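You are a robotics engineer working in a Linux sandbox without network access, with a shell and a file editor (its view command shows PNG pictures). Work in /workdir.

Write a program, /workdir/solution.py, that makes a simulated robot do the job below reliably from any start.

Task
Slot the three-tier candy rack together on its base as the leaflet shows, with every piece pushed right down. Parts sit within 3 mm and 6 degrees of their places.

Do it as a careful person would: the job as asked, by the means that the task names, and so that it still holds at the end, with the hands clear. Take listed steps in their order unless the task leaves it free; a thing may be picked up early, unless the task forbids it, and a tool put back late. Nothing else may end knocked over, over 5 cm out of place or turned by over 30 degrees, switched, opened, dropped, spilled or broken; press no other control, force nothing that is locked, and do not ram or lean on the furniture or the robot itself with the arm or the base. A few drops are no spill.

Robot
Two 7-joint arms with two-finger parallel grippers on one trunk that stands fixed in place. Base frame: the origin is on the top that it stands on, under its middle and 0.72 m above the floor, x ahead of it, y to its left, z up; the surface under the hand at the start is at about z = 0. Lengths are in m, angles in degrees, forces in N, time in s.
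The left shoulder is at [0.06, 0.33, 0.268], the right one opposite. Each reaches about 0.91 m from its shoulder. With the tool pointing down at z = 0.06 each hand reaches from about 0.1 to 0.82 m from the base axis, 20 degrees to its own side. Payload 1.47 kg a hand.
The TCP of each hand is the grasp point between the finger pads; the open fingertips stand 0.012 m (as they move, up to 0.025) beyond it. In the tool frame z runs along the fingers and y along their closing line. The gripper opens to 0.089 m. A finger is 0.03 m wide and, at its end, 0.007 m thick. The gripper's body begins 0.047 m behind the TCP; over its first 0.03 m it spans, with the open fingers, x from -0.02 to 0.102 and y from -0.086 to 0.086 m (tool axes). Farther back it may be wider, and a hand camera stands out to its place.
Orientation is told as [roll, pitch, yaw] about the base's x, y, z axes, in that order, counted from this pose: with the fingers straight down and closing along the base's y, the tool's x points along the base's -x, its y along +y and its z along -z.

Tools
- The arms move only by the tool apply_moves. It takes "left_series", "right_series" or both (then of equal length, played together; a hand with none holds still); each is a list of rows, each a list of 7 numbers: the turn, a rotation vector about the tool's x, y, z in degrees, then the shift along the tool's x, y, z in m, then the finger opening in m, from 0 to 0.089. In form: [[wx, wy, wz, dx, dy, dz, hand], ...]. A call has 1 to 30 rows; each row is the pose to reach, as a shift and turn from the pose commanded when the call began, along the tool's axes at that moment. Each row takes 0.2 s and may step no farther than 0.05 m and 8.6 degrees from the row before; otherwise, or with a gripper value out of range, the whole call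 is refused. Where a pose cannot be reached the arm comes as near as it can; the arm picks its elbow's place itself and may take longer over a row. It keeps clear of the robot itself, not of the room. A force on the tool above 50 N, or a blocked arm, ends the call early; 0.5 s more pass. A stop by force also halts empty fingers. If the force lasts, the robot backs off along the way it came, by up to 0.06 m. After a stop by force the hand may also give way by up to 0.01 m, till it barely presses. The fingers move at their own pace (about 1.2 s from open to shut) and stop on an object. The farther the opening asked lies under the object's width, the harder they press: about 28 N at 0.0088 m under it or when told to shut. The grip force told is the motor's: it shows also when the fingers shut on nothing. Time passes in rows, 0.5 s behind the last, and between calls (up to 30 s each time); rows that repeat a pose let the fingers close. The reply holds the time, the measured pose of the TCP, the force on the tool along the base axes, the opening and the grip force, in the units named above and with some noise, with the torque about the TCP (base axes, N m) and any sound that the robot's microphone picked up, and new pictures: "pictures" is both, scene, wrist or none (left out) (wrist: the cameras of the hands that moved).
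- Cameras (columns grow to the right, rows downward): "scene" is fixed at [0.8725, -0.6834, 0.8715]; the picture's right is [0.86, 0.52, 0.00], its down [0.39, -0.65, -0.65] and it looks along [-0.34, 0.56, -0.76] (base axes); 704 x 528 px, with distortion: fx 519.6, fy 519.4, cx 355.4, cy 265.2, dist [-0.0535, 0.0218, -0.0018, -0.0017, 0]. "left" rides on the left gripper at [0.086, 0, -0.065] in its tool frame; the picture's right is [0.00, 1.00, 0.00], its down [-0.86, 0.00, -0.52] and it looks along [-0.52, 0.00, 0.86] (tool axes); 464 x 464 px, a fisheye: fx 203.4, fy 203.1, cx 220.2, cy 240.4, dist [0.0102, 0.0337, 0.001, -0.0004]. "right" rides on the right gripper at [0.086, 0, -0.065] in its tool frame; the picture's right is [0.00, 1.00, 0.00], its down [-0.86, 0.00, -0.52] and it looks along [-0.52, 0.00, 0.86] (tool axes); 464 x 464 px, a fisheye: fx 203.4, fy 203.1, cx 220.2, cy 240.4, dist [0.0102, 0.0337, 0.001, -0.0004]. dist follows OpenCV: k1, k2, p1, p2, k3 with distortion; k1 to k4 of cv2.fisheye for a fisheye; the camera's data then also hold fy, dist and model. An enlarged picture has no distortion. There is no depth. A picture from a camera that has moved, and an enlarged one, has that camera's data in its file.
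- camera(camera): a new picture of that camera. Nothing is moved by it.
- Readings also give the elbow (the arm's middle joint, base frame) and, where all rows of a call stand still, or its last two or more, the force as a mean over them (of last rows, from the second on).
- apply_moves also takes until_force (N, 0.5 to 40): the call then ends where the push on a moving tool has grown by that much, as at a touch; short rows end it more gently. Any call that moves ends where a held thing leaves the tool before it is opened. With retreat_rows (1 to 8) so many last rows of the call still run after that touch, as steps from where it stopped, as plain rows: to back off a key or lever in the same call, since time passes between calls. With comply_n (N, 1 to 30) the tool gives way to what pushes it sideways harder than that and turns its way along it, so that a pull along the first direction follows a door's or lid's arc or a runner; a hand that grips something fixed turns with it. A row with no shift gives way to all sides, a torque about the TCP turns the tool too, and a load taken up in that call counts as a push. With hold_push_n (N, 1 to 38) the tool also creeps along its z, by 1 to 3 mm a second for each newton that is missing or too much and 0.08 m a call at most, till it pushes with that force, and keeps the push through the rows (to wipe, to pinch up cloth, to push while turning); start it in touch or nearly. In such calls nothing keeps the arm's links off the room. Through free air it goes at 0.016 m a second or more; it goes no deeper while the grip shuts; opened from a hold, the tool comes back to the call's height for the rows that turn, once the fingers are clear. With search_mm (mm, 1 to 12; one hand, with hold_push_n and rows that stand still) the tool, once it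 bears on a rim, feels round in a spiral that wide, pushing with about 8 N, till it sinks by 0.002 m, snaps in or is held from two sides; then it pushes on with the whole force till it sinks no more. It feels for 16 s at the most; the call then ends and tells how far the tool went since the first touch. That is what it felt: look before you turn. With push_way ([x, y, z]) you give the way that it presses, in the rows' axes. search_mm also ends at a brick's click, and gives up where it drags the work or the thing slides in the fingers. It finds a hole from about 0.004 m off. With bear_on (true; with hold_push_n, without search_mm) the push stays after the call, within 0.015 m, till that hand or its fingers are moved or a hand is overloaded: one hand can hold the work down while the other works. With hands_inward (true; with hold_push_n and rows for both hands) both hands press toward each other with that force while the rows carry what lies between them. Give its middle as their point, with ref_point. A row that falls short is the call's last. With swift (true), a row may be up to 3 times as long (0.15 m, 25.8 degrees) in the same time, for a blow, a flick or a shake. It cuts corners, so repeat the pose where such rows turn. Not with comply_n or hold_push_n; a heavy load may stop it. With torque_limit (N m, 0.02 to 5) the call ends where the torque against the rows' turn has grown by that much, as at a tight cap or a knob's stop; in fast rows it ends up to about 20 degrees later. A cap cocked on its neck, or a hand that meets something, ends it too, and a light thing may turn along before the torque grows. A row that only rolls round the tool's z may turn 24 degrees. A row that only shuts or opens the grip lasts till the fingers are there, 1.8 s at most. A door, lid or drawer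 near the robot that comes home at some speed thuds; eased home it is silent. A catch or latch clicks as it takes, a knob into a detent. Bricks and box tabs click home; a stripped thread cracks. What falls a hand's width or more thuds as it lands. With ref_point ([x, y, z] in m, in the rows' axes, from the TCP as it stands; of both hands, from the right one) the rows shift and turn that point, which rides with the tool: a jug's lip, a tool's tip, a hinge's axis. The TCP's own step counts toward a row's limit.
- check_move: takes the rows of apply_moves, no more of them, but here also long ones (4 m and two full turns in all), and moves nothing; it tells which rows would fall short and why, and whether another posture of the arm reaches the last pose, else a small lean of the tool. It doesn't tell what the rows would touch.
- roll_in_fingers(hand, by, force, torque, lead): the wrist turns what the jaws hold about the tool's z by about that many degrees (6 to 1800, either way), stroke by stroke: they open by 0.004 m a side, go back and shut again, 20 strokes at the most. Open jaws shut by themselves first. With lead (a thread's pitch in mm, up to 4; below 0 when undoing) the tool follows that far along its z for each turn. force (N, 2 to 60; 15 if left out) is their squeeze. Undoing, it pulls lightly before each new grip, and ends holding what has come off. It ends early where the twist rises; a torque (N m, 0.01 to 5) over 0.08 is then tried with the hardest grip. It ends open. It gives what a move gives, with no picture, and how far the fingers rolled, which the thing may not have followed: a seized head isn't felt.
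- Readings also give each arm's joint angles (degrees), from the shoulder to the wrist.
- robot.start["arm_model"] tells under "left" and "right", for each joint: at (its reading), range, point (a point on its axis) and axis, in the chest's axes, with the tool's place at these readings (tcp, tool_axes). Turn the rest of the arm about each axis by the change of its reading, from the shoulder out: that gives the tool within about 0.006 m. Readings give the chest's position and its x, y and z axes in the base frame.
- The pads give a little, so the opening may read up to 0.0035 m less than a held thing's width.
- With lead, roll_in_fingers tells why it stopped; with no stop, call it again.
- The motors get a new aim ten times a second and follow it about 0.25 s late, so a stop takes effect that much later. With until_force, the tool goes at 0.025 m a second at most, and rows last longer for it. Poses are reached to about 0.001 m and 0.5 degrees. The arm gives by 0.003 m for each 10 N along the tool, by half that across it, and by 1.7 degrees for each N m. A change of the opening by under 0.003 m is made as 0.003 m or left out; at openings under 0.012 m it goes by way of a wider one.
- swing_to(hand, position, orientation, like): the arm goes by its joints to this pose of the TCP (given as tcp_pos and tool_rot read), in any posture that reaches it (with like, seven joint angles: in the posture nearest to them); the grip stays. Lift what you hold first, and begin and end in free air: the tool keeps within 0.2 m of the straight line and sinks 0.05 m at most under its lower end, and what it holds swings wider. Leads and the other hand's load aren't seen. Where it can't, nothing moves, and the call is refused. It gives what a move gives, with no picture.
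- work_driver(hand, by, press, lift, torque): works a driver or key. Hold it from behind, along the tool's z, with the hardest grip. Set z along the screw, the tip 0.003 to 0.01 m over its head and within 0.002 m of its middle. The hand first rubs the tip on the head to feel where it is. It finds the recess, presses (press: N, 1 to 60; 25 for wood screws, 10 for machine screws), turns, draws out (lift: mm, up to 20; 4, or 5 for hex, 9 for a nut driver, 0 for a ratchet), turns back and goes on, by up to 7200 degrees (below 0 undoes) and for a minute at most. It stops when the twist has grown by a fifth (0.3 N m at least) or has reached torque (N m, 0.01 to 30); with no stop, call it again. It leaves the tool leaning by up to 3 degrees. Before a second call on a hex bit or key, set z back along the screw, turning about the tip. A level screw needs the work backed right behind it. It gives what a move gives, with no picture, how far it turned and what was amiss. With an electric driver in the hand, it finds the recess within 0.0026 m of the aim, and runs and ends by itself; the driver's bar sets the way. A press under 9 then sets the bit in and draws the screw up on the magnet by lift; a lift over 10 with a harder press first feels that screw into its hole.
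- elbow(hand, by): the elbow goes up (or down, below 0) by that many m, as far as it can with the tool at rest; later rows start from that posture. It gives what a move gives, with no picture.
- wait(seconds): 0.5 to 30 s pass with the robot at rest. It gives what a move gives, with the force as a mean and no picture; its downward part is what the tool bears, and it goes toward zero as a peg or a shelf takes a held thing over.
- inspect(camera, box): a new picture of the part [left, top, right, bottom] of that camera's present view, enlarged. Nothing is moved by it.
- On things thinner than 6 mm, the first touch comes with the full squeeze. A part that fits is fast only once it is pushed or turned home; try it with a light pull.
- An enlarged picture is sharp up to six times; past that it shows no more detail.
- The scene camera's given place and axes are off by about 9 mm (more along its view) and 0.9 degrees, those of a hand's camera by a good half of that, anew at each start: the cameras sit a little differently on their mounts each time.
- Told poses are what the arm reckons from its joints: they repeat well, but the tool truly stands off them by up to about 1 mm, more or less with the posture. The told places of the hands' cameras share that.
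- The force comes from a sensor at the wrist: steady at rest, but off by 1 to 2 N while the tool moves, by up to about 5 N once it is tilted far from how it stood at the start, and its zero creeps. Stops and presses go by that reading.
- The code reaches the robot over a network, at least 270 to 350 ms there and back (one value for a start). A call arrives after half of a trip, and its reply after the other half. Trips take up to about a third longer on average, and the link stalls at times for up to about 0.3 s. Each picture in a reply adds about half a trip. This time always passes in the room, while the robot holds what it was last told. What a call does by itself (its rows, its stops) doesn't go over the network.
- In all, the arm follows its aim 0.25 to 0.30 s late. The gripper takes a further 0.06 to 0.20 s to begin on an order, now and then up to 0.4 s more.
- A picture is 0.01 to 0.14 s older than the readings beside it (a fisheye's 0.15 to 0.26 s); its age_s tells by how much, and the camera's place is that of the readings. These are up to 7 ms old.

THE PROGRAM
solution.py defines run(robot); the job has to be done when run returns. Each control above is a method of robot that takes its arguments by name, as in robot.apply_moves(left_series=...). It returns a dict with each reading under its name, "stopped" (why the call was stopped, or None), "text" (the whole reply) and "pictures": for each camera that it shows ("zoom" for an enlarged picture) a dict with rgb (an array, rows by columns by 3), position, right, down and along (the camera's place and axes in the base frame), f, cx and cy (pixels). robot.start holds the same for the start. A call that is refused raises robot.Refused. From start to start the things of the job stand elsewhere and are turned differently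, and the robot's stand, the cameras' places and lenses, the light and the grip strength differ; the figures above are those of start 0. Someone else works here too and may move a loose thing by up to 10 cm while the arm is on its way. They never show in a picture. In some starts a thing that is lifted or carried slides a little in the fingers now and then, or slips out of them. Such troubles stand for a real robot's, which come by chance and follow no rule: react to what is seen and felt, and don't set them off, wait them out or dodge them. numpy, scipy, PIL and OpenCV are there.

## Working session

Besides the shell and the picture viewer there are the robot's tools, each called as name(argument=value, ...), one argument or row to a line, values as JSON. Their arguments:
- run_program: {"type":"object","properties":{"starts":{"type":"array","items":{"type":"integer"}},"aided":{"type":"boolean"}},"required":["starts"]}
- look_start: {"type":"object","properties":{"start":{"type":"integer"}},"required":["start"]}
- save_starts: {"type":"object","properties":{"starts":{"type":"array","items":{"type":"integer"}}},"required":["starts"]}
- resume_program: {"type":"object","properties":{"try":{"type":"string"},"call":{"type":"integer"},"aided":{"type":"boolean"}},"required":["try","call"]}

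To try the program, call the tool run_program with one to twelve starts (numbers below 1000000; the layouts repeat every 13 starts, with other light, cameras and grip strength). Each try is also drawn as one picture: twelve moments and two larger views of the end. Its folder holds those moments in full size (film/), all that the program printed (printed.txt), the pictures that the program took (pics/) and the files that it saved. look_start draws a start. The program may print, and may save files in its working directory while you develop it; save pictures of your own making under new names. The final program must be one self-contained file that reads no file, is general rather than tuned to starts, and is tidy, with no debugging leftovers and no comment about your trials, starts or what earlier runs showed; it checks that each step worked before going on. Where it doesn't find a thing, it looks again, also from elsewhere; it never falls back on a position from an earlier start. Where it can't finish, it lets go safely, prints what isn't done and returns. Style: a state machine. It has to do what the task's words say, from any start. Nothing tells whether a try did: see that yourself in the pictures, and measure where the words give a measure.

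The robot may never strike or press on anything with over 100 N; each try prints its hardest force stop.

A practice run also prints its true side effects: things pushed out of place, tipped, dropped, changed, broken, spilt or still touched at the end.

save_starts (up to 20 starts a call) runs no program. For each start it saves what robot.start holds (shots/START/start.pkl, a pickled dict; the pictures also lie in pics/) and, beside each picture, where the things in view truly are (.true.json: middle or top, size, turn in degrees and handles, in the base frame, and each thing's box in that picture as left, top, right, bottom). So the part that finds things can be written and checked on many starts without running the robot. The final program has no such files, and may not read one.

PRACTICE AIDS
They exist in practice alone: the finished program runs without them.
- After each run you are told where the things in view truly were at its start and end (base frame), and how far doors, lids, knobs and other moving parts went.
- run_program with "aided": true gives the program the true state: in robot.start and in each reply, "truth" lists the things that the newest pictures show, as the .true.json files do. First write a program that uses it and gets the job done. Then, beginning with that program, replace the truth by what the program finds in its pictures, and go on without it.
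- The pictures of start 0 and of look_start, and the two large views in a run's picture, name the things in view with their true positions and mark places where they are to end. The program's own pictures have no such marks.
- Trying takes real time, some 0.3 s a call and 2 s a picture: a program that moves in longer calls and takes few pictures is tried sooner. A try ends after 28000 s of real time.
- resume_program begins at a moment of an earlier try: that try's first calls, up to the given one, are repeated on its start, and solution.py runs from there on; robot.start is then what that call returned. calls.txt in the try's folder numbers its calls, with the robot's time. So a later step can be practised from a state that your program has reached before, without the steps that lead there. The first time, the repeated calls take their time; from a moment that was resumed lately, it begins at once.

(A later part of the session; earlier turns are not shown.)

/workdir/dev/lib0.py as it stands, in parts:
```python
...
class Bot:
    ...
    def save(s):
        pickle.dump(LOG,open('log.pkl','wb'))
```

View /tmp/ends.png

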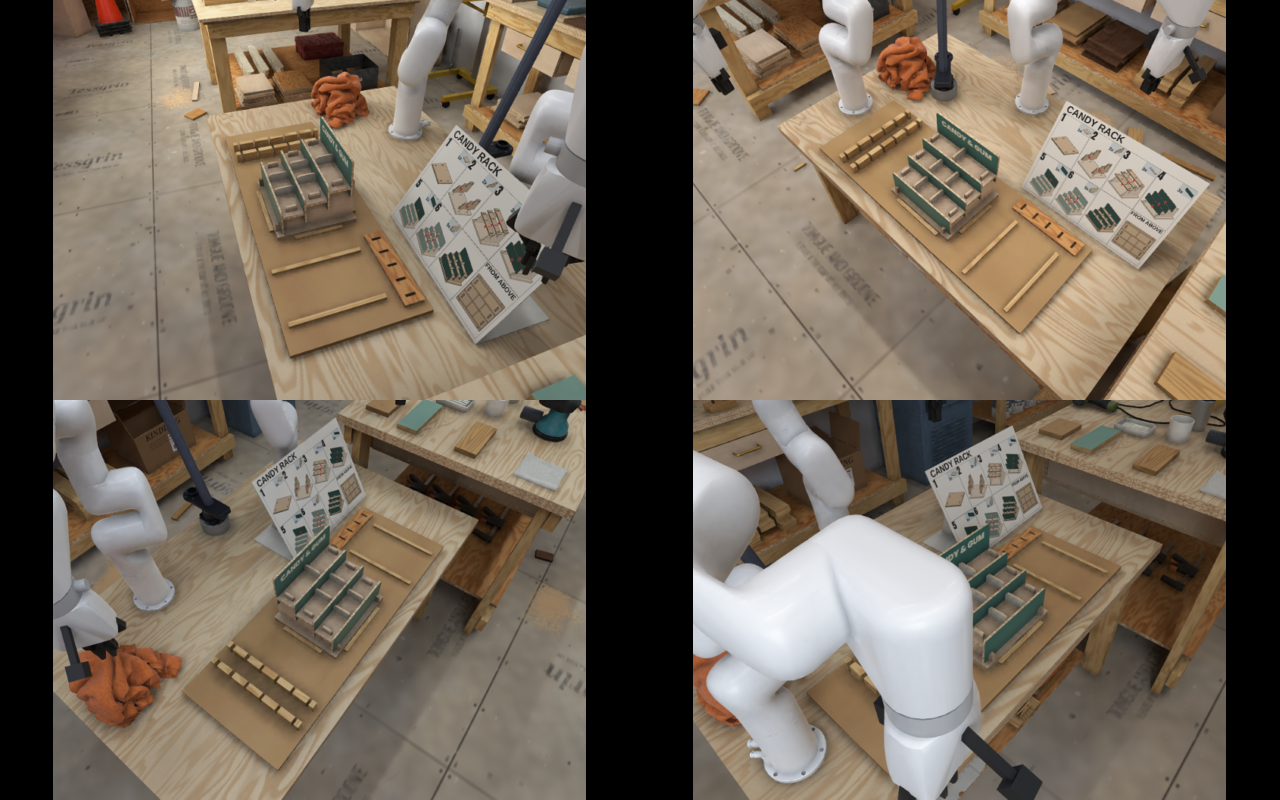

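run_program(
  starts=[212,213,214,215,216,217,218,219,220,221,222,223],
)

```text
start 212: the program ran to its end; ended at 994 s after 435 calls; force stops 0; side effects: none; picture: runs/042_start212/film.png
truly, at the start (base frame, m): stepped rack side middle [0.457, -0.355, 0.083], turned 90.0 degrees; stepped rack side middle [0.405, -0.355, 0.083], turned 90.0 degrees; slotted rack shelf middle [0.656, 0.245, 0.029], turned 90.0 degrees; slotted rack shelf middle [0.486, 0.245, 0.029], turned 90.0 degrees; slotted rack shelf middle [0.571, 0.245, 0.029], turned 90.0 degrees; rack lip middle [0.665, -0.355, 0.052], turned 90.0 degrees; rack lip middle [0.613, -0.355, 0.052], turned 90.0 degrees; rack lip middle [0.561, -0.355, 0.052], turned 90.0 degrees; rack header middle [0.509, -0.355, 0.07], turned 90.0 degrees; lane divider middle [0.405, 0.153, 0.033], turned 180.0 degrees; lane divider middle [0.405, 0.199, 0.033], turned 180.0 degrees; lane divider middle [0.405, 0.245, 0.033], turned 180.0 degrees; lane divider middle [0.405, 0.291, 0.033], turned 180.0 degrees; lane divider middle [0.405, 0.337, 0.033], turned 180.0 degrees; candy rack base middle [0.535, -0.055, 0.022], turned 90.0 degrees; rack jig board middle [0.535, -0.055, 0.023], turned 90.0 degrees
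truly, at the end (base frame, m): stepped rack side middle [0.535, -0.155, 0.084], turned 180.0 degrees; stepped rack side middle [0.535, 0.045, 0.084], turned 180.0 degrees; slotted rack shelf middle [0.535, -0.055, 0.109], turned 90.0 degrees; slotted rack shelf middle [0.597, -0.055, 0.084], turned 90.0 degrees; slotted rack shelf middle [0.473, -0.056, 0.134], turned 90.0 degrees; rack lip middle [0.628, -0.056, 0.067], turned 90.0 degrees; rack lip middle [0.566, -0.056, 0.092], turned 90.0 degrees; rack lip middle [0.504, -0.055, 0.117], turned 90.0 degrees; rack header middle [0.442, -0.056, 0.16], turned 90.0 degrees; lane divider middle [0.597, -0.088, 0.097], turned 180.0 degrees; lane divider middle [0.597, -0.022, 0.097], turned -180.0 degrees; lane divider middle [0.535, -0.088, 0.122], turned 180.0 degrees; lane divider middle [0.535, -0.022, 0.122], turned 180.0 degrees; lane divider middle [0.473, -0.056, 0.147], turned 180.0 degrees; painted trim middle [0.37, 0.76, 0.189], turned -90.0 degrees; routing template middle [0.22, 0.76, 0.189], turned -90.0 degrees
The rack is assembled.

start 213: the program ran to its end; ended at 1043 s after 440 calls; force stops 0; side effects: none; picture: runs/042_start213/film.png
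truly, at the start (base frame, m): stepped rack side middle [0.214, -0.15, 0.083], turned 45.0 degrees; stepped rack side middle [0.177, -0.113, 0.083], turned 45.0 degrees; slotted rack shelf middle [0.779, 0.134, 0.029], turned 45.0 degrees; slotted rack shelf middle [0.658, 0.254, 0.029], turned 45.0 degrees; slotted rack shelf middle [0.718, 0.194, 0.029], turned 45.0 degrees; rack lip middle [0.361, -0.297, 0.052], turned 45.0 degrees; rack lip middle [0.324, -0.26, 0.052], turned 45.0 degrees; rack lip middle [0.287, -0.223, 0.052], turned 45.0 degrees; rack header middle [0.25, -0.187, 0.07], turned 45.0 degrees; lane divider middle [0.536, 0.246, 0.033], turned 135.0 degrees; lane divider middle [0.569, 0.279, 0.033], turned 135.0 degrees; lane divider middle [0.601, 0.311, 0.033], turned 135.0 degrees; lane divider middle [0.634, 0.344, 0.033], turned 135.0 degrees; lane divider middle [0.666, 0.376, 0.033], turned 135.0 degrees; candy rack base middle [0.481, 0.007, 0.022], turned 45.0 degrees; rack jig board middle [0.481, 0.007, 0.023], turned 45.0 degrees
truly, at the end (base frame, m): stepped rack side middle [0.41, -0.064, 0.084], turned 135.0 degrees; stepped rack side middle [0.552, 0.078, 0.084], turned 135.0 degrees; slotted rack shelf middle [0.482, 0.007, 0.109], turned 45.0 degrees; slotted rack shelf middle [0.525, -0.037, 0.084], turned 45.0 degrees; slotted rack shelf middle [0.438, 0.051, 0.134], turned 45.0 degrees; rack lip middle [0.547, -0.059, 0.067], turned 45.0 degrees; rack lip middle [0.503, -0.015, 0.092], turned 45.0 degrees; rack lip middle [0.459, 0.029, 0.117], turned 45.0 degrees; rack header middle [0.416, 0.073, 0.16], turned 45.0 degrees; lane divider middle [0.502, -0.061, 0.097], turned 135.0 degrees; lane divider middle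 [0.549, -0.014, 0.097], turned 135.0 degrees; lane divider middle [0.459, -0.016, 0.122], turned 134.0 degrees; lane divider middle [0.505, 0.03, 0.122], turned 135.0 degrees; lane divider middle [0.438, 0.051, 0.147], turned 135.0 degrees; candy rack leaflet middle [0.523, 0.469, 0.133], turned 47.0 degrees
The rack is assembled.

start 214: the program ran to its end; ended at 1107 s after 469 calls; force stops 0; side effects: none; picture: runs/042_start214/film.png
truly, at the start (base frame, m): stepped rack side middle [0.214, -0.15, 0.083], turned 45.0 degrees; stepped rack side middle [0.177, -0.113, 0.083], turned 45.0 degrees; slotted rack shelf middle [0.779, 0.134, 0.029], turned 45.0 degrees; slotted rack shelf middle [0.658, 0.254, 0.029], turned 45.0 degrees; slotted rack shelf middle [0.718, 0.194, 0.029], turned 45.0 degrees; rack lip middle [0.361, -0.297, 0.052], turned 45.0 degrees; rack lip middle [0.324, -0.26, 0.052], turned 45.0 degrees; rack lip middle [0.287, -0.223, 0.052], turned 45.0 degrees; rack header middle [0.25, -0.187, 0.07], turned 45.0 degrees; lane divider middle [0.536, 0.246, 0.033], turned 135.0 degrees; lane divider middle [0.569, 0.279, 0.033], turned 135.0 degrees; lane divider middle [0.601, 0.311, 0.033], turned 135.0 degrees; lane divider middle [0.634, 0.344, 0.033], turned 135.0 degrees; lane divider middle [0.666, 0.376, 0.033], turned 135.0 degrees; candy rack base middle [0.481, 0.007, 0.022], turned 45.0 degrees; rack jig board middle [0.481, 0.007, 0.023], turned 45.0 degrees
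truly, at the end (base frame, m): stepped rack side middle [0.41, -0.064, 0.084], turned 135.0 degrees; stepped rack side middle [0.552, 0.078, 0.084], turned 135.0 degrees; slotted rack shelf middle [0.481, 0.007, 0.109], turned 45.0 degrees; slotted rack shelf middle [0.525, -0.037, 0.084], turned 45.0 degrees; slotted rack shelf middle [0.438, 0.051, 0.134], turned 45.0 degrees; rack lip middle [0.547, -0.059, 0.067], turned 45.0 degrees; rack lip middle [0.503, -0.015, 0.092], turned 45.0 degrees; rack lip middle [0.459, 0.029, 0.117], turned 45.0 degrees; rack header middle [0.416, 0.073, 0.16], turned 45.0 degrees; lane divider middle [0.502, -0.06, 0.097], turned 135.0 degrees; lane divider middle [0.548, -0.014, 0.097], turned 135.0 degrees; lane divider middle [0.458, -0.017, 0.122], turned 135.0 degrees; lane divider middle [0.505, 0.03, 0.122], turned 135.0 degrees; lane divider middle [0.438, 0.051, 0.147], turned 134.0 degrees; candy rack leaflet middle [0.493, 0.499, 0.133], turned 34.0 degrees
lip 3: it slipped out of the fingers
The rack is assembled.

start 215: the program ran to its end; ended at 1072 s after 460 calls; force stops 0; side effects: none; picture: runs/042_start215/film.png
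truly, at the start (base frame, m): stepped rack side middle [0.214, -0.15, 0.083], turned 45.0 degrees; stepped rack side middle [0.177, -0.113, 0.083], turned 45.0 degrees; slotted rack shelf middle [0.779, 0.134, 0.029], turned 45.0 degrees; slotted rack shelf middle [0.658, 0.254, 0.029], turned 45.0 degrees; slotted rack shelf middle [0.718, 0.194, 0.029], turned 45.0 degrees; rack lip middle [0.361, -0.297, 0.052], turned 45.0 degrees; rack lip middle [0.324, -0.26, 0.052], turned 45.0 degrees; rack lip middle [0.287, -0.223, 0.052], turned 45.0 degrees; rack header middle [0.25, -0.187, 0.07], turned 45.0 degrees; lane divider middle [0.536, 0.246, 0.033], turned 135.0 degrees; lane divider middle [0.569, 0.279, 0.033], turned 135.0 degrees; lane divider middle [0.601, 0.311, 0.033], turned 135.0 degrees; lane divider middle [0.634, 0.344, 0.033], turned 135.0 degrees; lane divider middle [0.666, 0.376, 0.033], turned 135.0 degrees; candy rack base middle [0.481, 0.007, 0.022], turned 45.0 degrees; rack jig board middle [0.481, 0.007, 0.023], turned 45.0 degrees
truly, at the end (base frame, m): stepped rack side middle [0.41, -0.064, 0.084], turned 135.0 degrees; stepped rack side middle [0.551, 0.078, 0.084], turned 135.0 degrees; slotted rack shelf middle [0.481, 0.007, 0.109], turned 45.0 degrees; slotted rack shelf middle [0.525, -0.037, 0.084], turned 45.0 degrees; slotted rack shelf middle [0.437, 0.051, 0.134], turned 45.0 degrees; rack lip middle [0.546, -0.059, 0.067], turned 45.0 degrees; rack lip middle [0.503, -0.015, 0.092], turned 45.0 degrees; rack lip middle [0.459, 0.029, 0.117], turned 45.0 degrees; rack header middle [0.415, 0.073, 0.16], turned 45.0 degrees; lane divider middle [0.502, -0.06, 0.097], turned 135.0 degrees; lane divider middle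 [0.548, -0.013, 0.097], turned 135.0 degrees; lane divider middle [0.458, -0.016, 0.122], turned 135.0 degrees; lane divider middle [0.505, 0.03, 0.122], turned 135.0 degrees; lane divider middle [0.437, 0.051, 0.147], turned 135.0 degrees; candy rack leaflet middle [0.473, 0.504, 0.133], turned 43.0 degrees
lip 2: it stops 37 mm above its seat
The rack is assembled.

start 216: the program ran to its end; ended at 1329 s after 520 calls; force stops 0; side effects: none; picture: runs/042_start216/film.png
truly, at the start (base frame, m): stepped rack side middle [0.214, -0.15, 0.083], turned 45.0 degrees; stepped rack side middle [0.177, -0.113, 0.083], turned 45.0 degrees; slotted rack shelf middle [0.779, 0.134, 0.029], turned 45.0 degrees; slotted rack shelf middle [0.657, 0.252, 0.029], turned 45.0 degrees; slotted rack shelf middle [0.718, 0.194, 0.029], turned 45.0 degrees; rack lip middle [0.361, -0.297, 0.052], turned 45.0 degrees; rack lip middle [0.324, -0.26, 0.052], turned 45.0 degrees; rack lip middle [0.287, -0.223, 0.052], turned 45.0 degrees; rack header middle [0.25, -0.187, 0.07], turned 45.0 degrees; lane divider middle [0.536, 0.246, 0.033], turned 135.0 degrees; lane divider middle [0.569, 0.279, 0.033], turned 135.0 degrees; lane divider middle [0.6, 0.31, 0.033], turned 136.0 degrees; candy rack base middle [0.481, 0.007, 0.022], turned 45.0 degrees; rack jig board middle [0.481, 0.007, 0.023], turned 45.0 degrees; candy rack leaflet middle [0.576, 0.483, 0.093], turned 152.0 degrees
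truly, at the end (base frame, m): stepped rack side middle [0.41, -0.063, 0.084], turned 135.0 degrees; stepped rack side middle [0.552, 0.078, 0.084], turned 135.0 degrees; slotted rack shelf middle [0.481, 0.007, 0.109], turned 45.0 degrees; slotted rack shelf middle [0.525, -0.037, 0.084], turned 45.0 degrees; slotted rack shelf middle [0.437, 0.051, 0.134], turned 45.0 degrees; rack lip middle [0.547, -0.058, 0.067], turned 45.0 degrees; rack lip middle [0.503, -0.015, 0.092], turned 45.0 degrees; rack lip middle [0.459, 0.029, 0.117], turned 45.0 degrees; rack header middle [0.415, 0.073, 0.16], turned 45.0 degrees; lane divider middle [0.502, -0.06, 0.097], turned 134.0 degrees; lane divider middle [0.549, -0.013, 0.097], turned 135.0 degrees; lane divider middle [0.458, -0.016, 0.122], turned 135.0 degrees; lane divider middle [0.505, 0.031, 0.122], turned 135.0 degrees; lane divider middle [0.437, 0.051, 0.147], turned 135.0 degrees; candy rack leaflet middle [0.574, 0.48, 0.088], turned 151.0 degrees
The rack is assembled.

start 217: the program ran to its end; ended at 1568 s after 597 calls; force stops 0; side effects: none; picture: runs/042_start217/film.png
truly, at the start (base frame, m): stepped rack side middle [0.214, -0.15, 0.083], turned 45.0 degrees; stepped rack side middle [0.177, -0.113, 0.083], turned 45.0 degrees; slotted rack shelf middle [0.779, 0.132, 0.029], turned 45.0 degrees; slotted rack shelf middle [0.659, 0.253, 0.029], turned 45.0 degrees; slotted rack shelf middle [0.719, 0.193, 0.029], turned 45.0 degrees; rack lip middle [0.361, -0.297, 0.052], turned 45.0 degrees; rack lip middle [0.324, -0.261, 0.052], turned 45.0 degrees; rack lip middle [0.287, -0.224, 0.052], turned 45.0 degrees; rack header middle [0.251, -0.187, 0.07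], turned 45.0 degrees; lane divider middle [0.537, 0.245, 0.033], turned 135.0 degrees; lane divider middle [0.57, 0.278, 0.033], turned 135.0 degrees; lane divider middle [0.603, 0.31, 0.033], turned 135.0 degrees; lane divider middle [0.636, 0.342, 0.033], turned 135.0 degrees; lane divider middle [0.665, 0.37, 0.036], turned 137.0 degrees; candy rack base middle [0.481, 0.006, 0.022], turned 45.0 degrees; rack jig board middle [0.482, 0.006, 0.023], turned 45.0 degrees
truly, at the end (base frame, m): stepped rack side middle [0.41, -0.064, 0.084], turned 135.0 degrees; stepped rack side middle [0.552, 0.077, 0.084], turned 135.0 degrees; slotted rack shelf middle [0.481, 0.007, 0.109], turned 45.0 degrees; slotted rack shelf middle [0.525, -0.037, 0.084], turned 45.0 degrees; slotted rack shelf middle [0.437, 0.051, 0.134], turned 45.0 degrees; rack lip middle [0.546, -0.059, 0.067], turned 45.0 degrees; rack lip middle [0.503, -0.015, 0.092], turned 45.0 degrees; rack lip middle [0.459, 0.029, 0.117], turned 45.0 degrees; rack header middle [0.416, 0.073, 0.16], turned 45.0 degrees; lane divider middle [0.502, -0.061, 0.097], turned 135.0 degrees; lane divider middle [0.549, -0.014, 0.097], turned 135.0 degrees; lane divider middle [0.458, -0.017, 0.122], turned -45.0 degrees; lane divider middle [0.505, 0.03, 0.122], turned 135.0 degrees; lane divider middle [0.437, 0.051, 0.147], turned 135.0 degrees; candy rack leaflet middle [0.76, 0.462, 0.247], turned -142.0 degrees
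left side: it slipped out of the fingers
divider 3: it slipped out of the fingers
The rack is assembled.

start 218: the program ran to its end; ended at 1279 s after 513 calls; force stops 0; side effects: none; picture: runs/042_start218/film.png
truly, at the start (base frame, m): stepped rack side middle [0.457, -0.355, 0.083], turned 90.0 degrees; stepped rack side middle [0.405, -0.355, 0.083], turned 90.0 degrees; slotted rack shelf middle [0.656, 0.245, 0.029], turned 90.0 degrees; slotted rack shelf middle [0.486, 0.245, 0.029], turned 90.0 degrees; slotted rack shelf middle [0.571, 0.245, 0.029], turned 90.0 degrees; rack lip middle [0.665, -0.355, 0.052], turned 90.0 degrees; rack lip middle [0.613, -0.355, 0.052], turned 90.0 degrees; rack lip middle [0.561, -0.355, 0.052], turned 90.0 degrees; rack header middle [0.509, -0.355, 0.07], turned 90.0 degrees; lane divider middle [0.405, 0.153, 0.033], turned 180.0 degrees; lane divider middle [0.405, 0.199, 0.033], turned 180.0 degrees; lane divider middle [0.405, 0.245, 0.033], turned 180.0 degrees; lane divider middle [0.405, 0.291, 0.033], turned 180.0 degrees; lane divider middle [0.405, 0.337, 0.033], turned 180.0 degrees; candy rack leaflet middle [0.244, 0.24, 0.133], turned 91.0 degrees; orange t-shirt middle [0.233, -0.578, 0.044], its own corners (two of the hem, then the upper outer ends) [[0.327, -0.57, 0.003], [0.223, -0.596, 0.002], [0.314, -0.449, 0.012], [0.302, -0.637, 0.001]], the middle of its top edge [0.123, -0.546, 0.005], 12% lying open
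truly, at the end (base frame, m): stepped rack side middle [0.535, -0.155, 0.084], turned 180.0 degrees; stepped rack side middle [0.535, 0.045, 0.084], turned 180.0 degrees; slotted rack shelf middle [0.535, -0.055, 0.109], turned 90.0 degrees; slotted rack shelf middle [0.597, -0.056, 0.084], turned 90.0 degrees; slotted rack shelf middle [0.473, -0.055, 0.134], turned 90.0 degrees; rack lip middle [0.628, -0.056, 0.067], turned 90.0 degrees; rack lip middle [0.566, -0.055, 0.092], turned 90.0 degrees; rack lip middle [0.504, -0.055, 0.117], turned -90.0 degrees; rack header middle [0.442, -0.055, 0.16], turned 90.0 degrees; lane divider middle [0.598, -0.089, 0.097], turned 180.0 degrees; lane divider middle [0.598, -0.023, 0.097], turned 180.0 degrees; lane divider middle [0.536, -0.089, 0.122], turned 180.0 degrees; lane divider middle [0.536, -0.023, 0.122], turned 180.0 degrees; lane divider middle [0.473, -0.055, 0.147], turned 180.0 degrees; painted trim middle [0.37, 0.76, 0.189], turned -90.0 degrees; routing template middle [0.22, 0.76, 0.189], turned -90.0 degrees
shelf 2: it slipped out of the fingers
lip 3: it slipped out of the fingers
The rack is assembled.

start 219: the program ran to its end; ended at 1045 s after 439 calls; force stops 0; side effects: none; picture: runs/042_start219/film.png
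truly, at the start (base frame, m): stepped rack side middle [0.214, -0.15, 0.083], turned 45.0 degrees; stepped rack side middle [0.177, -0.113, 0.083], turned 45.0 degrees; slotted rack shelf middle [0.779, 0.134, 0.029], turned 45.0 degrees; slotted rack shelf middle [0.658, 0.254, 0.029], turned 45.0 degrees; slotted rack shelf middle [0.718, 0.194, 0.029], turned 45.0 degrees; rack lip middle [0.361, -0.297, 0.052], turned 45.0 degrees; rack lip middle [0.324, -0.26, 0.052], turned 45.0 degrees; rack lip middle [0.287, -0.223, 0.052], turned 45.0 degrees; rack header middle [0.25, -0.187, 0.07], turned 45.0 degrees; lane divider middle [0.536, 0.246, 0.033], turned 135.0 degrees; lane divider middle [0.569, 0.279, 0.033], turned 135.0 degrees; lane divider middle [0.601, 0.311, 0.033], turned 135.0 degrees; lane divider middle [0.634, 0.344, 0.033], turned 135.0 degrees; lane divider middle [0.666, 0.376, 0.033], turned 135.0 degrees; candy rack base middle [0.481, 0.007, 0.022], turned 45.0 degrees; rack jig board middle [0.481, 0.007, 0.023], turned 45.0 degrees
truly, at the end (base frame, m): stepped rack side middle [0.41, -0.064, 0.084], turned 135.0 degrees; stepped rack side middle [0.552, 0.078, 0.084], turned 135.0 degrees; slotted rack shelf middle [0.481, 0.007, 0.109], turned 45.0 degrees; slotted rack shelf middle [0.525, -0.037, 0.084], turned 45.0 degrees; slotted rack shelf middle [0.437, 0.051, 0.134], turned 45.0 degrees; rack lip middle [0.547, -0.058, 0.067], turned 45.0 degrees; rack lip middle [0.503, -0.014, 0.092], turned 45.0 degrees; rack lip middle [0.459, 0.029, 0.117], turned 45.0 degrees; rack header middle [0.416, 0.073, 0.16], turned 45.0 degrees; lane divider middle [0.502, -0.06, 0.097], turned 135.0 degrees; lane divider middle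 [0.549, -0.014, 0.097], turned 135.0 degrees; lane divider middle [0.458, -0.016, 0.122], turned 135.0 degrees; lane divider middle [0.505, 0.03, 0.122], turned 135.0 degrees; lane divider middle [0.437, 0.05, 0.147], turned 135.0 degrees; candy rack leaflet middle [0.482, 0.501, 0.133], turned 35.0 degrees
The rack is assembled.

start 220: the program ran to its end; ended at 984 s after 436 calls; force stops 0; side effects: none; picture: runs/042_start220/film.png
truly, at the start (base frame, m): stepped rack side middle [0.457, -0.355, 0.083], turned 90.0 degrees; stepped rack side middle [0.405, -0.355, 0.083], turned 90.0 degrees; slotted rack shelf middle [0.656, 0.245, 0.029], turned 90.0 degrees; slotted rack shelf middle [0.486, 0.245, 0.029], turned 90.0 degrees; slotted rack shelf middle [0.571, 0.245, 0.029], turned 90.0 degrees; rack lip middle [0.665, -0.355, 0.052], turned 90.0 degrees; rack lip middle [0.613, -0.355, 0.052], turned 90.0 degrees; rack lip middle [0.561, -0.355, 0.052], turned 90.0 degrees; rack header middle [0.509, -0.355, 0.07], turned 90.0 degrees; lane divider middle [0.405, 0.153, 0.033], turned 180.0 degrees; lane divider middle [0.405, 0.199, 0.033], turned 180.0 degrees; lane divider middle [0.405, 0.245, 0.033], turned 180.0 degrees; lane divider middle [0.405, 0.291, 0.033], turned 180.0 degrees; lane divider middle [0.405, 0.337, 0.033], turned 180.0 degrees; candy rack leaflet middle [0.241, 0.255, 0.133], turned 90.0 degrees; candy rack base middle [0.535, -0.055, 0.022], turned 90.0 degrees
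truly, at the end (base frame, m): stepped rack side middle [0.536, -0.155, 0.084], turned -180.0 degrees; stepped rack side middle [0.535, 0.045, 0.084], turned -180.0 degrees; slotted rack shelf middle [0.536, -0.056, 0.109], turned 90.0 degrees; slotted rack shelf middle [0.598, -0.055, 0.084], turned 90.0 degrees; slotted rack shelf middle [0.474, -0.056, 0.134], turned 90.0 degrees; rack lip middle [0.629, -0.056, 0.067], turned 90.0 degrees; rack lip middle [0.566, -0.056, 0.092], turned 90.0 degrees; rack lip middle [0.505, -0.055, 0.117], turned 90.0 degrees; rack header middle [0.443, -0.055, 0.16], turned 90.0 degrees; lane divider middle [0.598, -0.088, 0.097], turned 180.0 degrees; lane divider middle [0.598, -0.022, 0.097], turned 180.0 degrees; lane divider middle [0.536, -0.089, 0.122], turned 179.0 degrees; lane divider middle [0.536, -0.023, 0.122], turned 180.0 degrees; lane divider middle [0.474, -0.056, 0.147], turned 180.0 degrees; painted trim middle [0.37, 0.76, 0.189], turned -90.0 degrees; routing template middle [0.22, 0.76, 0.189], turned -90.0 degrees
The rack is assembled.

start 221: the program ran to its end; ended at 1019 s after 436 calls; force stops 0; side effects: none; picture: runs/042_start221/film.png
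truly, at the start (base frame, m): stepped rack side middle [0.457, -0.355, 0.083], turned 90.0 degrees; stepped rack side middle [0.405, -0.355, 0.083], turned 90.0 degrees; slotted rack shelf middle [0.656, 0.245, 0.029], turned 90.0 degrees; slotted rack shelf middle [0.486, 0.245, 0.029], turned 90.0 degrees; slotted rack shelf middle [0.571, 0.245, 0.029], turned 90.0 degrees; rack lip middle [0.665, -0.355, 0.052], turned 90.0 degrees; rack lip middle [0.613, -0.355, 0.052], turned 90.0 degrees; rack lip middle [0.561, -0.355, 0.052], turned 90.0 degrees; rack header middle [0.509, -0.355, 0.07], turned 90.0 degrees; lane divider middle [0.405, 0.153, 0.033], turned 180.0 degrees; lane divider middle [0.405, 0.199, 0.033], turned 180.0 degrees; lane divider middle [0.405, 0.245, 0.033], turned 180.0 degrees; lane divider middle [0.405, 0.291, 0.033], turned 180.0 degrees; lane divider middle [0.405, 0.337, 0.033], turned 180.0 degrees; candy rack leaflet middle [0.249, 0.238, 0.133], turned 90.0 degrees; candy rack base middle [0.535, -0.055, 0.022], turned 90.0 degrees
truly, at the end (base frame, m): stepped rack side middle [0.535, -0.155, 0.084], turned 180.0 degrees; stepped rack side middle [0.535, 0.045, 0.084], turned 180.0 degrees; slotted rack shelf middle [0.535, -0.055, 0.109], turned 90.0 degrees; slotted rack shelf middle [0.597, -0.055, 0.084], turned 90.0 degrees; slotted rack shelf middle [0.473, -0.056, 0.134], turned 90.0 degrees; rack lip middle [0.628, -0.055, 0.067], turned 90.0 degrees; rack lip middle [0.566, -0.055, 0.092], turned 90.0 degrees; rack lip middle [0.504, -0.055, 0.117], turned 90.0 degrees; rack header middle [0.442, -0.055, 0.16], turned 90.0 degrees; lane divider middle [0.598, -0.089, 0.097], turned 180.0 degrees; lane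 divider middle [0.598, -0.022, 0.097], turned -180.0 degrees; lane divider middle [0.536, -0.089, 0.122], turned 180.0 degrees; lane divider middle [0.536, -0.023, 0.122], turned 180.0 degrees; lane divider middle [0.473, -0.056, 0.147], turned -180.0 degrees; painted trim middle [0.37, 0.76, 0.189], turned -90.0 degrees; routing template middle [0.22, 0.76, 0.189], turned -90.0 degrees
The rack is assembled.

start 222: the program ran to its end; ended at 1056 s after 444 calls; force stops 0; side effects: none; picture: runs/042_start222/film.png
truly, at the start (base frame, m): stepped rack side middle [0.214, -0.15, 0.083], turned 45.0 degrees; stepped rack side middle [0.177, -0.113, 0.083], turned 45.0 degrees; slotted rack shelf middle [0.779, 0.134, 0.029], turned 45.0 degrees; slotted rack shelf middle [0.658, 0.254, 0.029], turned 45.0 degrees; slotted rack shelf middle [0.718, 0.194, 0.029], turned 45.0 degrees; rack lip middle [0.361, -0.297, 0.052], turned 45.0 degrees; rack lip middle [0.324, -0.26, 0.052], turned 45.0 degrees; rack lip middle [0.287, -0.223, 0.052], turned 45.0 degrees; rack header middle [0.25, -0.187, 0.07], turned 45.0 degrees; lane divider middle [0.536, 0.246, 0.033], turned 135.0 degrees; lane divider middle [0.569, 0.279, 0.033], turned 135.0 degrees; lane divider middle [0.601, 0.311, 0.033], turned 135.0 degrees; lane divider middle [0.634, 0.344, 0.033], turned 135.0 degrees; lane divider middle [0.666, 0.376, 0.033], turned 135.0 degrees; candy rack leaflet middle [0.534, 0.482, 0.133], turned 48.0 degrees; candy rack base middle [0.481, 0.007, 0.022], turned 45.0 degrees
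truly, at the end (base frame, m): stepped rack side middle [0.411, -0.064, 0.084], turned 135.0 degrees; stepped rack side middle [0.552, 0.078, 0.084], turned 135.0 degrees; slotted rack shelf middle [0.481, 0.007, 0.109], turned 45.0 degrees; slotted rack shelf middle [0.525, -0.037, 0.084], turned 45.0 degrees; slotted rack shelf middle [0.437, 0.05, 0.134], turned 45.0 degrees; rack lip middle [0.547, -0.059, 0.067], turned 45.0 degrees; rack lip middle [0.503, -0.015, 0.092], turned 45.0 degrees; rack lip middle [0.459, 0.029, 0.117], turned 45.0 degrees; rack header middle [0.416, 0.073, 0.16], turned 45.0 degrees; lane divider middle [0.502, -0.061, 0.097], turned 135.0 degrees; lane divider middle [0.549, -0.014, 0.097], turned 136.0 degrees; lane divider middle [0.458, -0.016, 0.122], turned 135.0 degrees; lane divider middle [0.504, 0.031, 0.122], turned 135.0 degrees; lane divider middle [0.437, 0.05, 0.147], turned 136.0 degrees; candy rack leaflet middle [0.534, 0.482, 0.133], turned 48.0 degrees
The rack is assembled.

start 223: the program ran to its end; ended at 1069 s after 468 calls; force stops 0; side effects: none; picture: runs/042_start223/film.png
truly, at the start (base frame, m): stepped rack side middle [0.214, -0.15, 0.083], turned 45.0 degrees; stepped rack side middle [0.177, -0.113, 0.083], turned 45.0 degrees; slotted rack shelf middle [0.779, 0.134, 0.029], turned 45.0 degrees; slotted rack shelf middle [0.658, 0.254, 0.029], turned 45.0 degrees; slotted rack shelf middle [0.718, 0.194, 0.029], turned 45.0 degrees; rack lip middle [0.361, -0.297, 0.052], turned 45.0 degrees; rack lip middle [0.324, -0.26, 0.052], turned 45.0 degrees; rack lip middle [0.287, -0.223, 0.052], turned 45.0 degrees; rack header middle [0.25, -0.187, 0.07],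 turned 45.0 degrees; lane divider middle [0.536, 0.246, 0.033], turned 135.0 degrees; lane divider middle [0.569, 0.279, 0.033], turned 135.0 degrees; lane divider middle [0.601, 0.311, 0.033], turned 135.0 degrees; lane divider middle [0.634, 0.344, 0.033], turned 135.0 degrees; lane divider middle [0.666, 0.376, 0.033], turned 135.0 degrees; candy rack leaflet middle [0.495, 0.484, 0.133], turned 46.0 degrees; candy rack base middle [0.481, 0.007, 0.022], turned 45.0 degrees
truly, at the end (base frame, m): stepped rack side middle [0.411, -0.063, 0.084], turned 135.0 degrees; stepped rack side middle [0.552, 0.078, 0.084], turned 135.0 degrees; slotted rack shelf middle [0.482, 0.008, 0.109], turned 45.0 degrees; slotted rack shelf middle [0.525, -0.036, 0.084], turned 45.0 degrees; slotted rack shelf middle [0.438, 0.051, 0.134], turned 45.0 degrees; rack lip middle [0.547, -0.058, 0.067], turned 45.0 degrees; rack lip middle [0.503, -0.015, 0.092], turned 45.0 degrees; rack lip middle [0.459, 0.029, 0.117], turned 45.0 degrees; rack header middle [0.416, 0.073, 0.16], turned 45.0 degrees; lane divider middle [0.502, -0.06, 0.097], turned 135.0 degrees; lane divider middle [0.549, -0.013, 0.097], turned 135.0 degrees; lane divider middle [0.459, -0.016, 0.122], turned 135.0 degrees; lane divider middle [0.505, 0.031, 0.122], turned 135.0 degrees; lane divider middle [0.438, 0.051, 0.147], turned 135.0 degrees; candy rack leaflet middle [0.495, 0.484, 0.133], turned 46.0 degrees
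header: it stops 24 mm above its seat
The rack is assembled.
```

```bash
cd /workdir/runs; head -c 900 042_start215/calls.txt; echo; for s in 215 223; do echo == $s; grep -n -E "search_mm|until_force.: 10|wait" 042_start$s/calls.txt | cut -c1-200 | sed -n 5,14p; done; python - <<'E'
from PIL import Image, ImageDraw
import glob
rs=sorted(glob.glob('04[12]_start*'))
o=Image.new('RGB',(6*320,4*240))
for i,r in enumerate(rs):
    im=Image.open(sorted(glob.glob(r+'/film/*.png'))[-1]).convert('RGB').crop((120,40,520,340)).resize((320,240),Image.LANCZOS)
    ImageDraw.Draw(im).text((4,4),r[-3:],fill=(255,255,0)); o.paste(im,((i%6)*320,(i//6)*240))
o.save('/tmp/ends.png')
E
```

```text
1 5.2 s apply_moves
2 9.1 s swing_to
3 10.2 s apply_moves
4 14.6 s swing_to
5 16.5 s apply_moves
6 19.2 s apply_moves
7 23.1 s apply_moves
8 27.0 s apply_moves
9 29.7 s apply_moves
10 33.4 s apply_moves
11 36.2 s swing_to
12 39.8 s swing_to
13 42.5 s apply_moves
14 45.2 s apply_moves
15 49.1 s apply_moves
16 53.0 s apply_moves
17 55.7 s apply_moves
18 59.4 s apply_moves
19 62.4 s swing_to
20 62.7 s inspect
21 66.6 s swing_to
22 68.9 s apply_moves
23 69.4 s inspect
24 71.2 s swing_to
25 72.3 s apply_moves
26 72.8 s inspect
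27 75.3 s swing_to
28 76.4 s apply_moves
29 76.9 s inspect
30 78.7 s swing_to
31 79.8 s apply_moves
32 80.3 s inspect
33 113.3 s swing_to
34 116.2 s swing_to
35 117.9 s apply_moves
36 120.4 s apply_moves
37 124.3 s apply_moves
38 126.0 s apply_moves
39 128.6 s apply_moves
40 130.3 s apply_moves
41 134.3 s apply_moves
42 136.3 s swing_to
43 137.4 s apply_moves
44 139.1 s
== 215
== 223
```

View /tmp/ends.png

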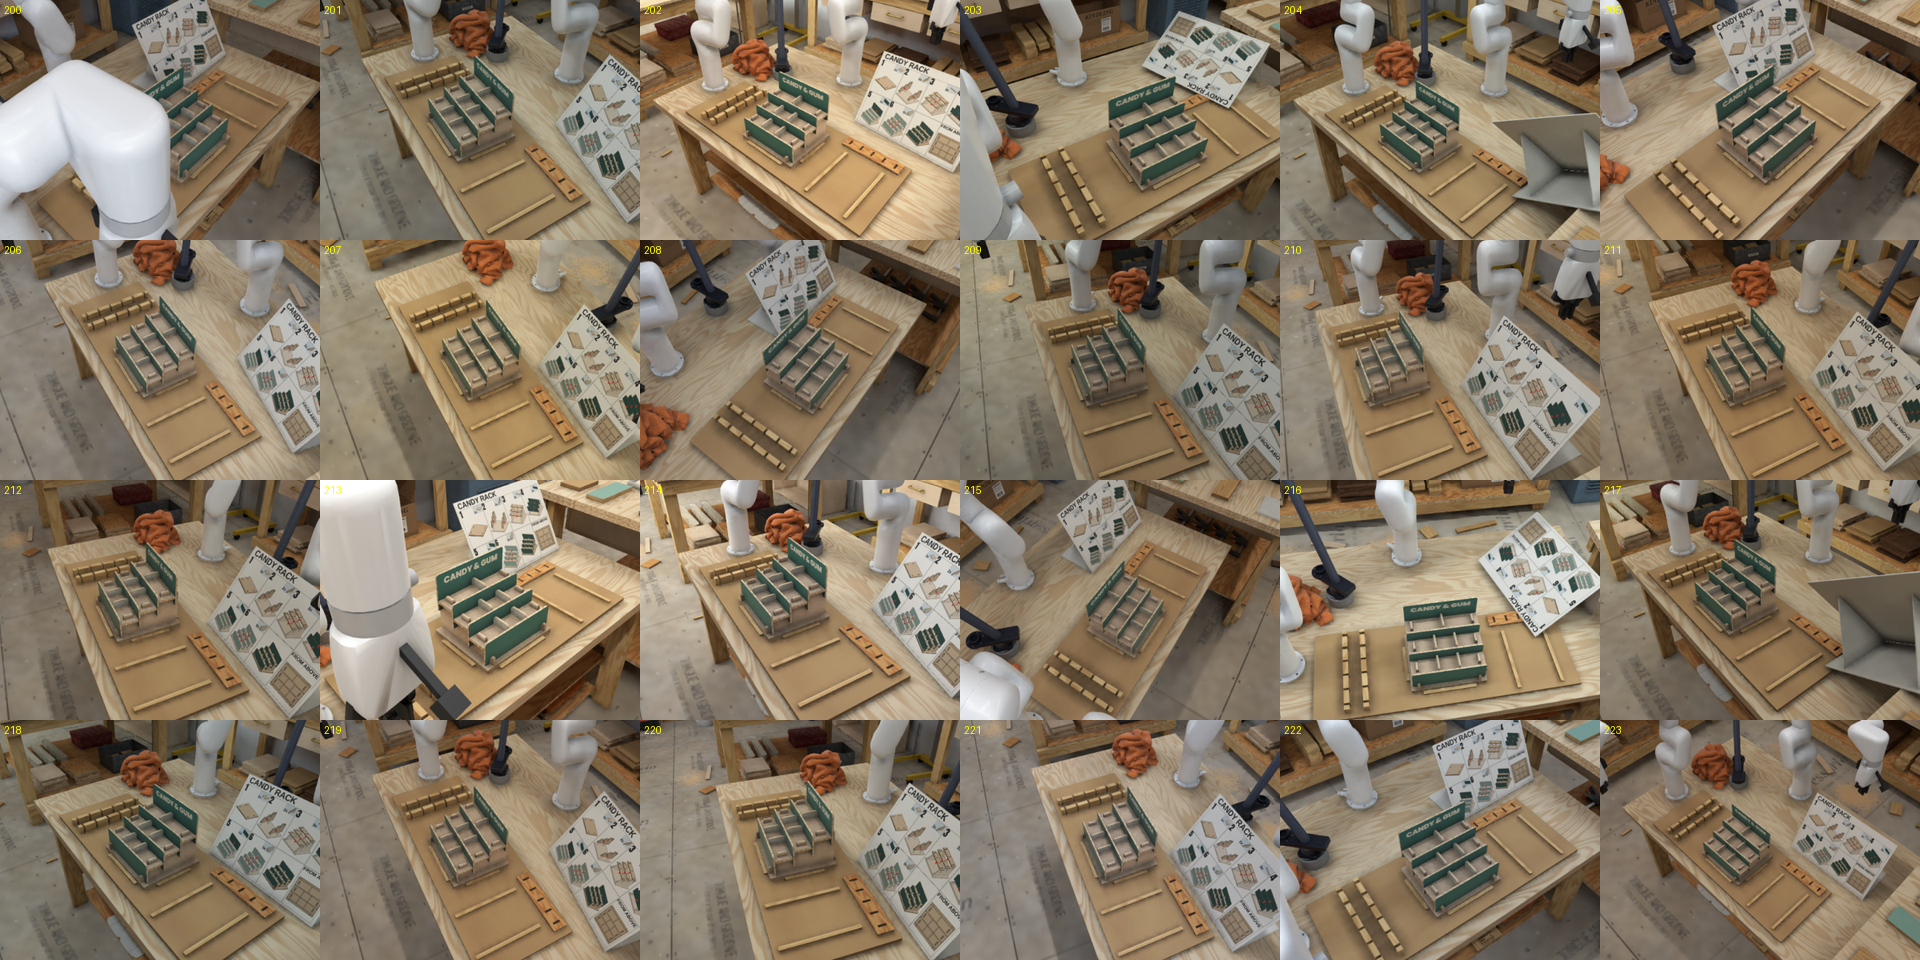

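```bash
cd /workdir; md5sum solution.py runs/04[12]_start*/solution.py | cut -d' ' -f1 | sort | uniq -c; grep -l "The rack is assembled" runs/04[12]_start*/printed.txt | wc -l; echo slips: $(cat runs/04[12]_start*/printed.txt | grep -c slipped) in $(grep -l slipped runs/04[12]_start*/printed.txt | wc -l) tries; grep -v -E "slipped|assembled" runs/04[12]_start*/printed.txt
```

```text
     25 fddac8ecf3f00935f067069a8323d652
24
slips: 13 in 7 tries
runs/041_start201/printed.txt:divider 1: the fingers met something
runs/041_start210/printed.txt:The scene camera does not show the base clearly; going on with the hands' cameras alone.
runs/042_start215/printed.txt:lip 2: it stops 37 mm above its seat
runs/042_start223/printed.txt:header: it stops 24 mm above its seat
```

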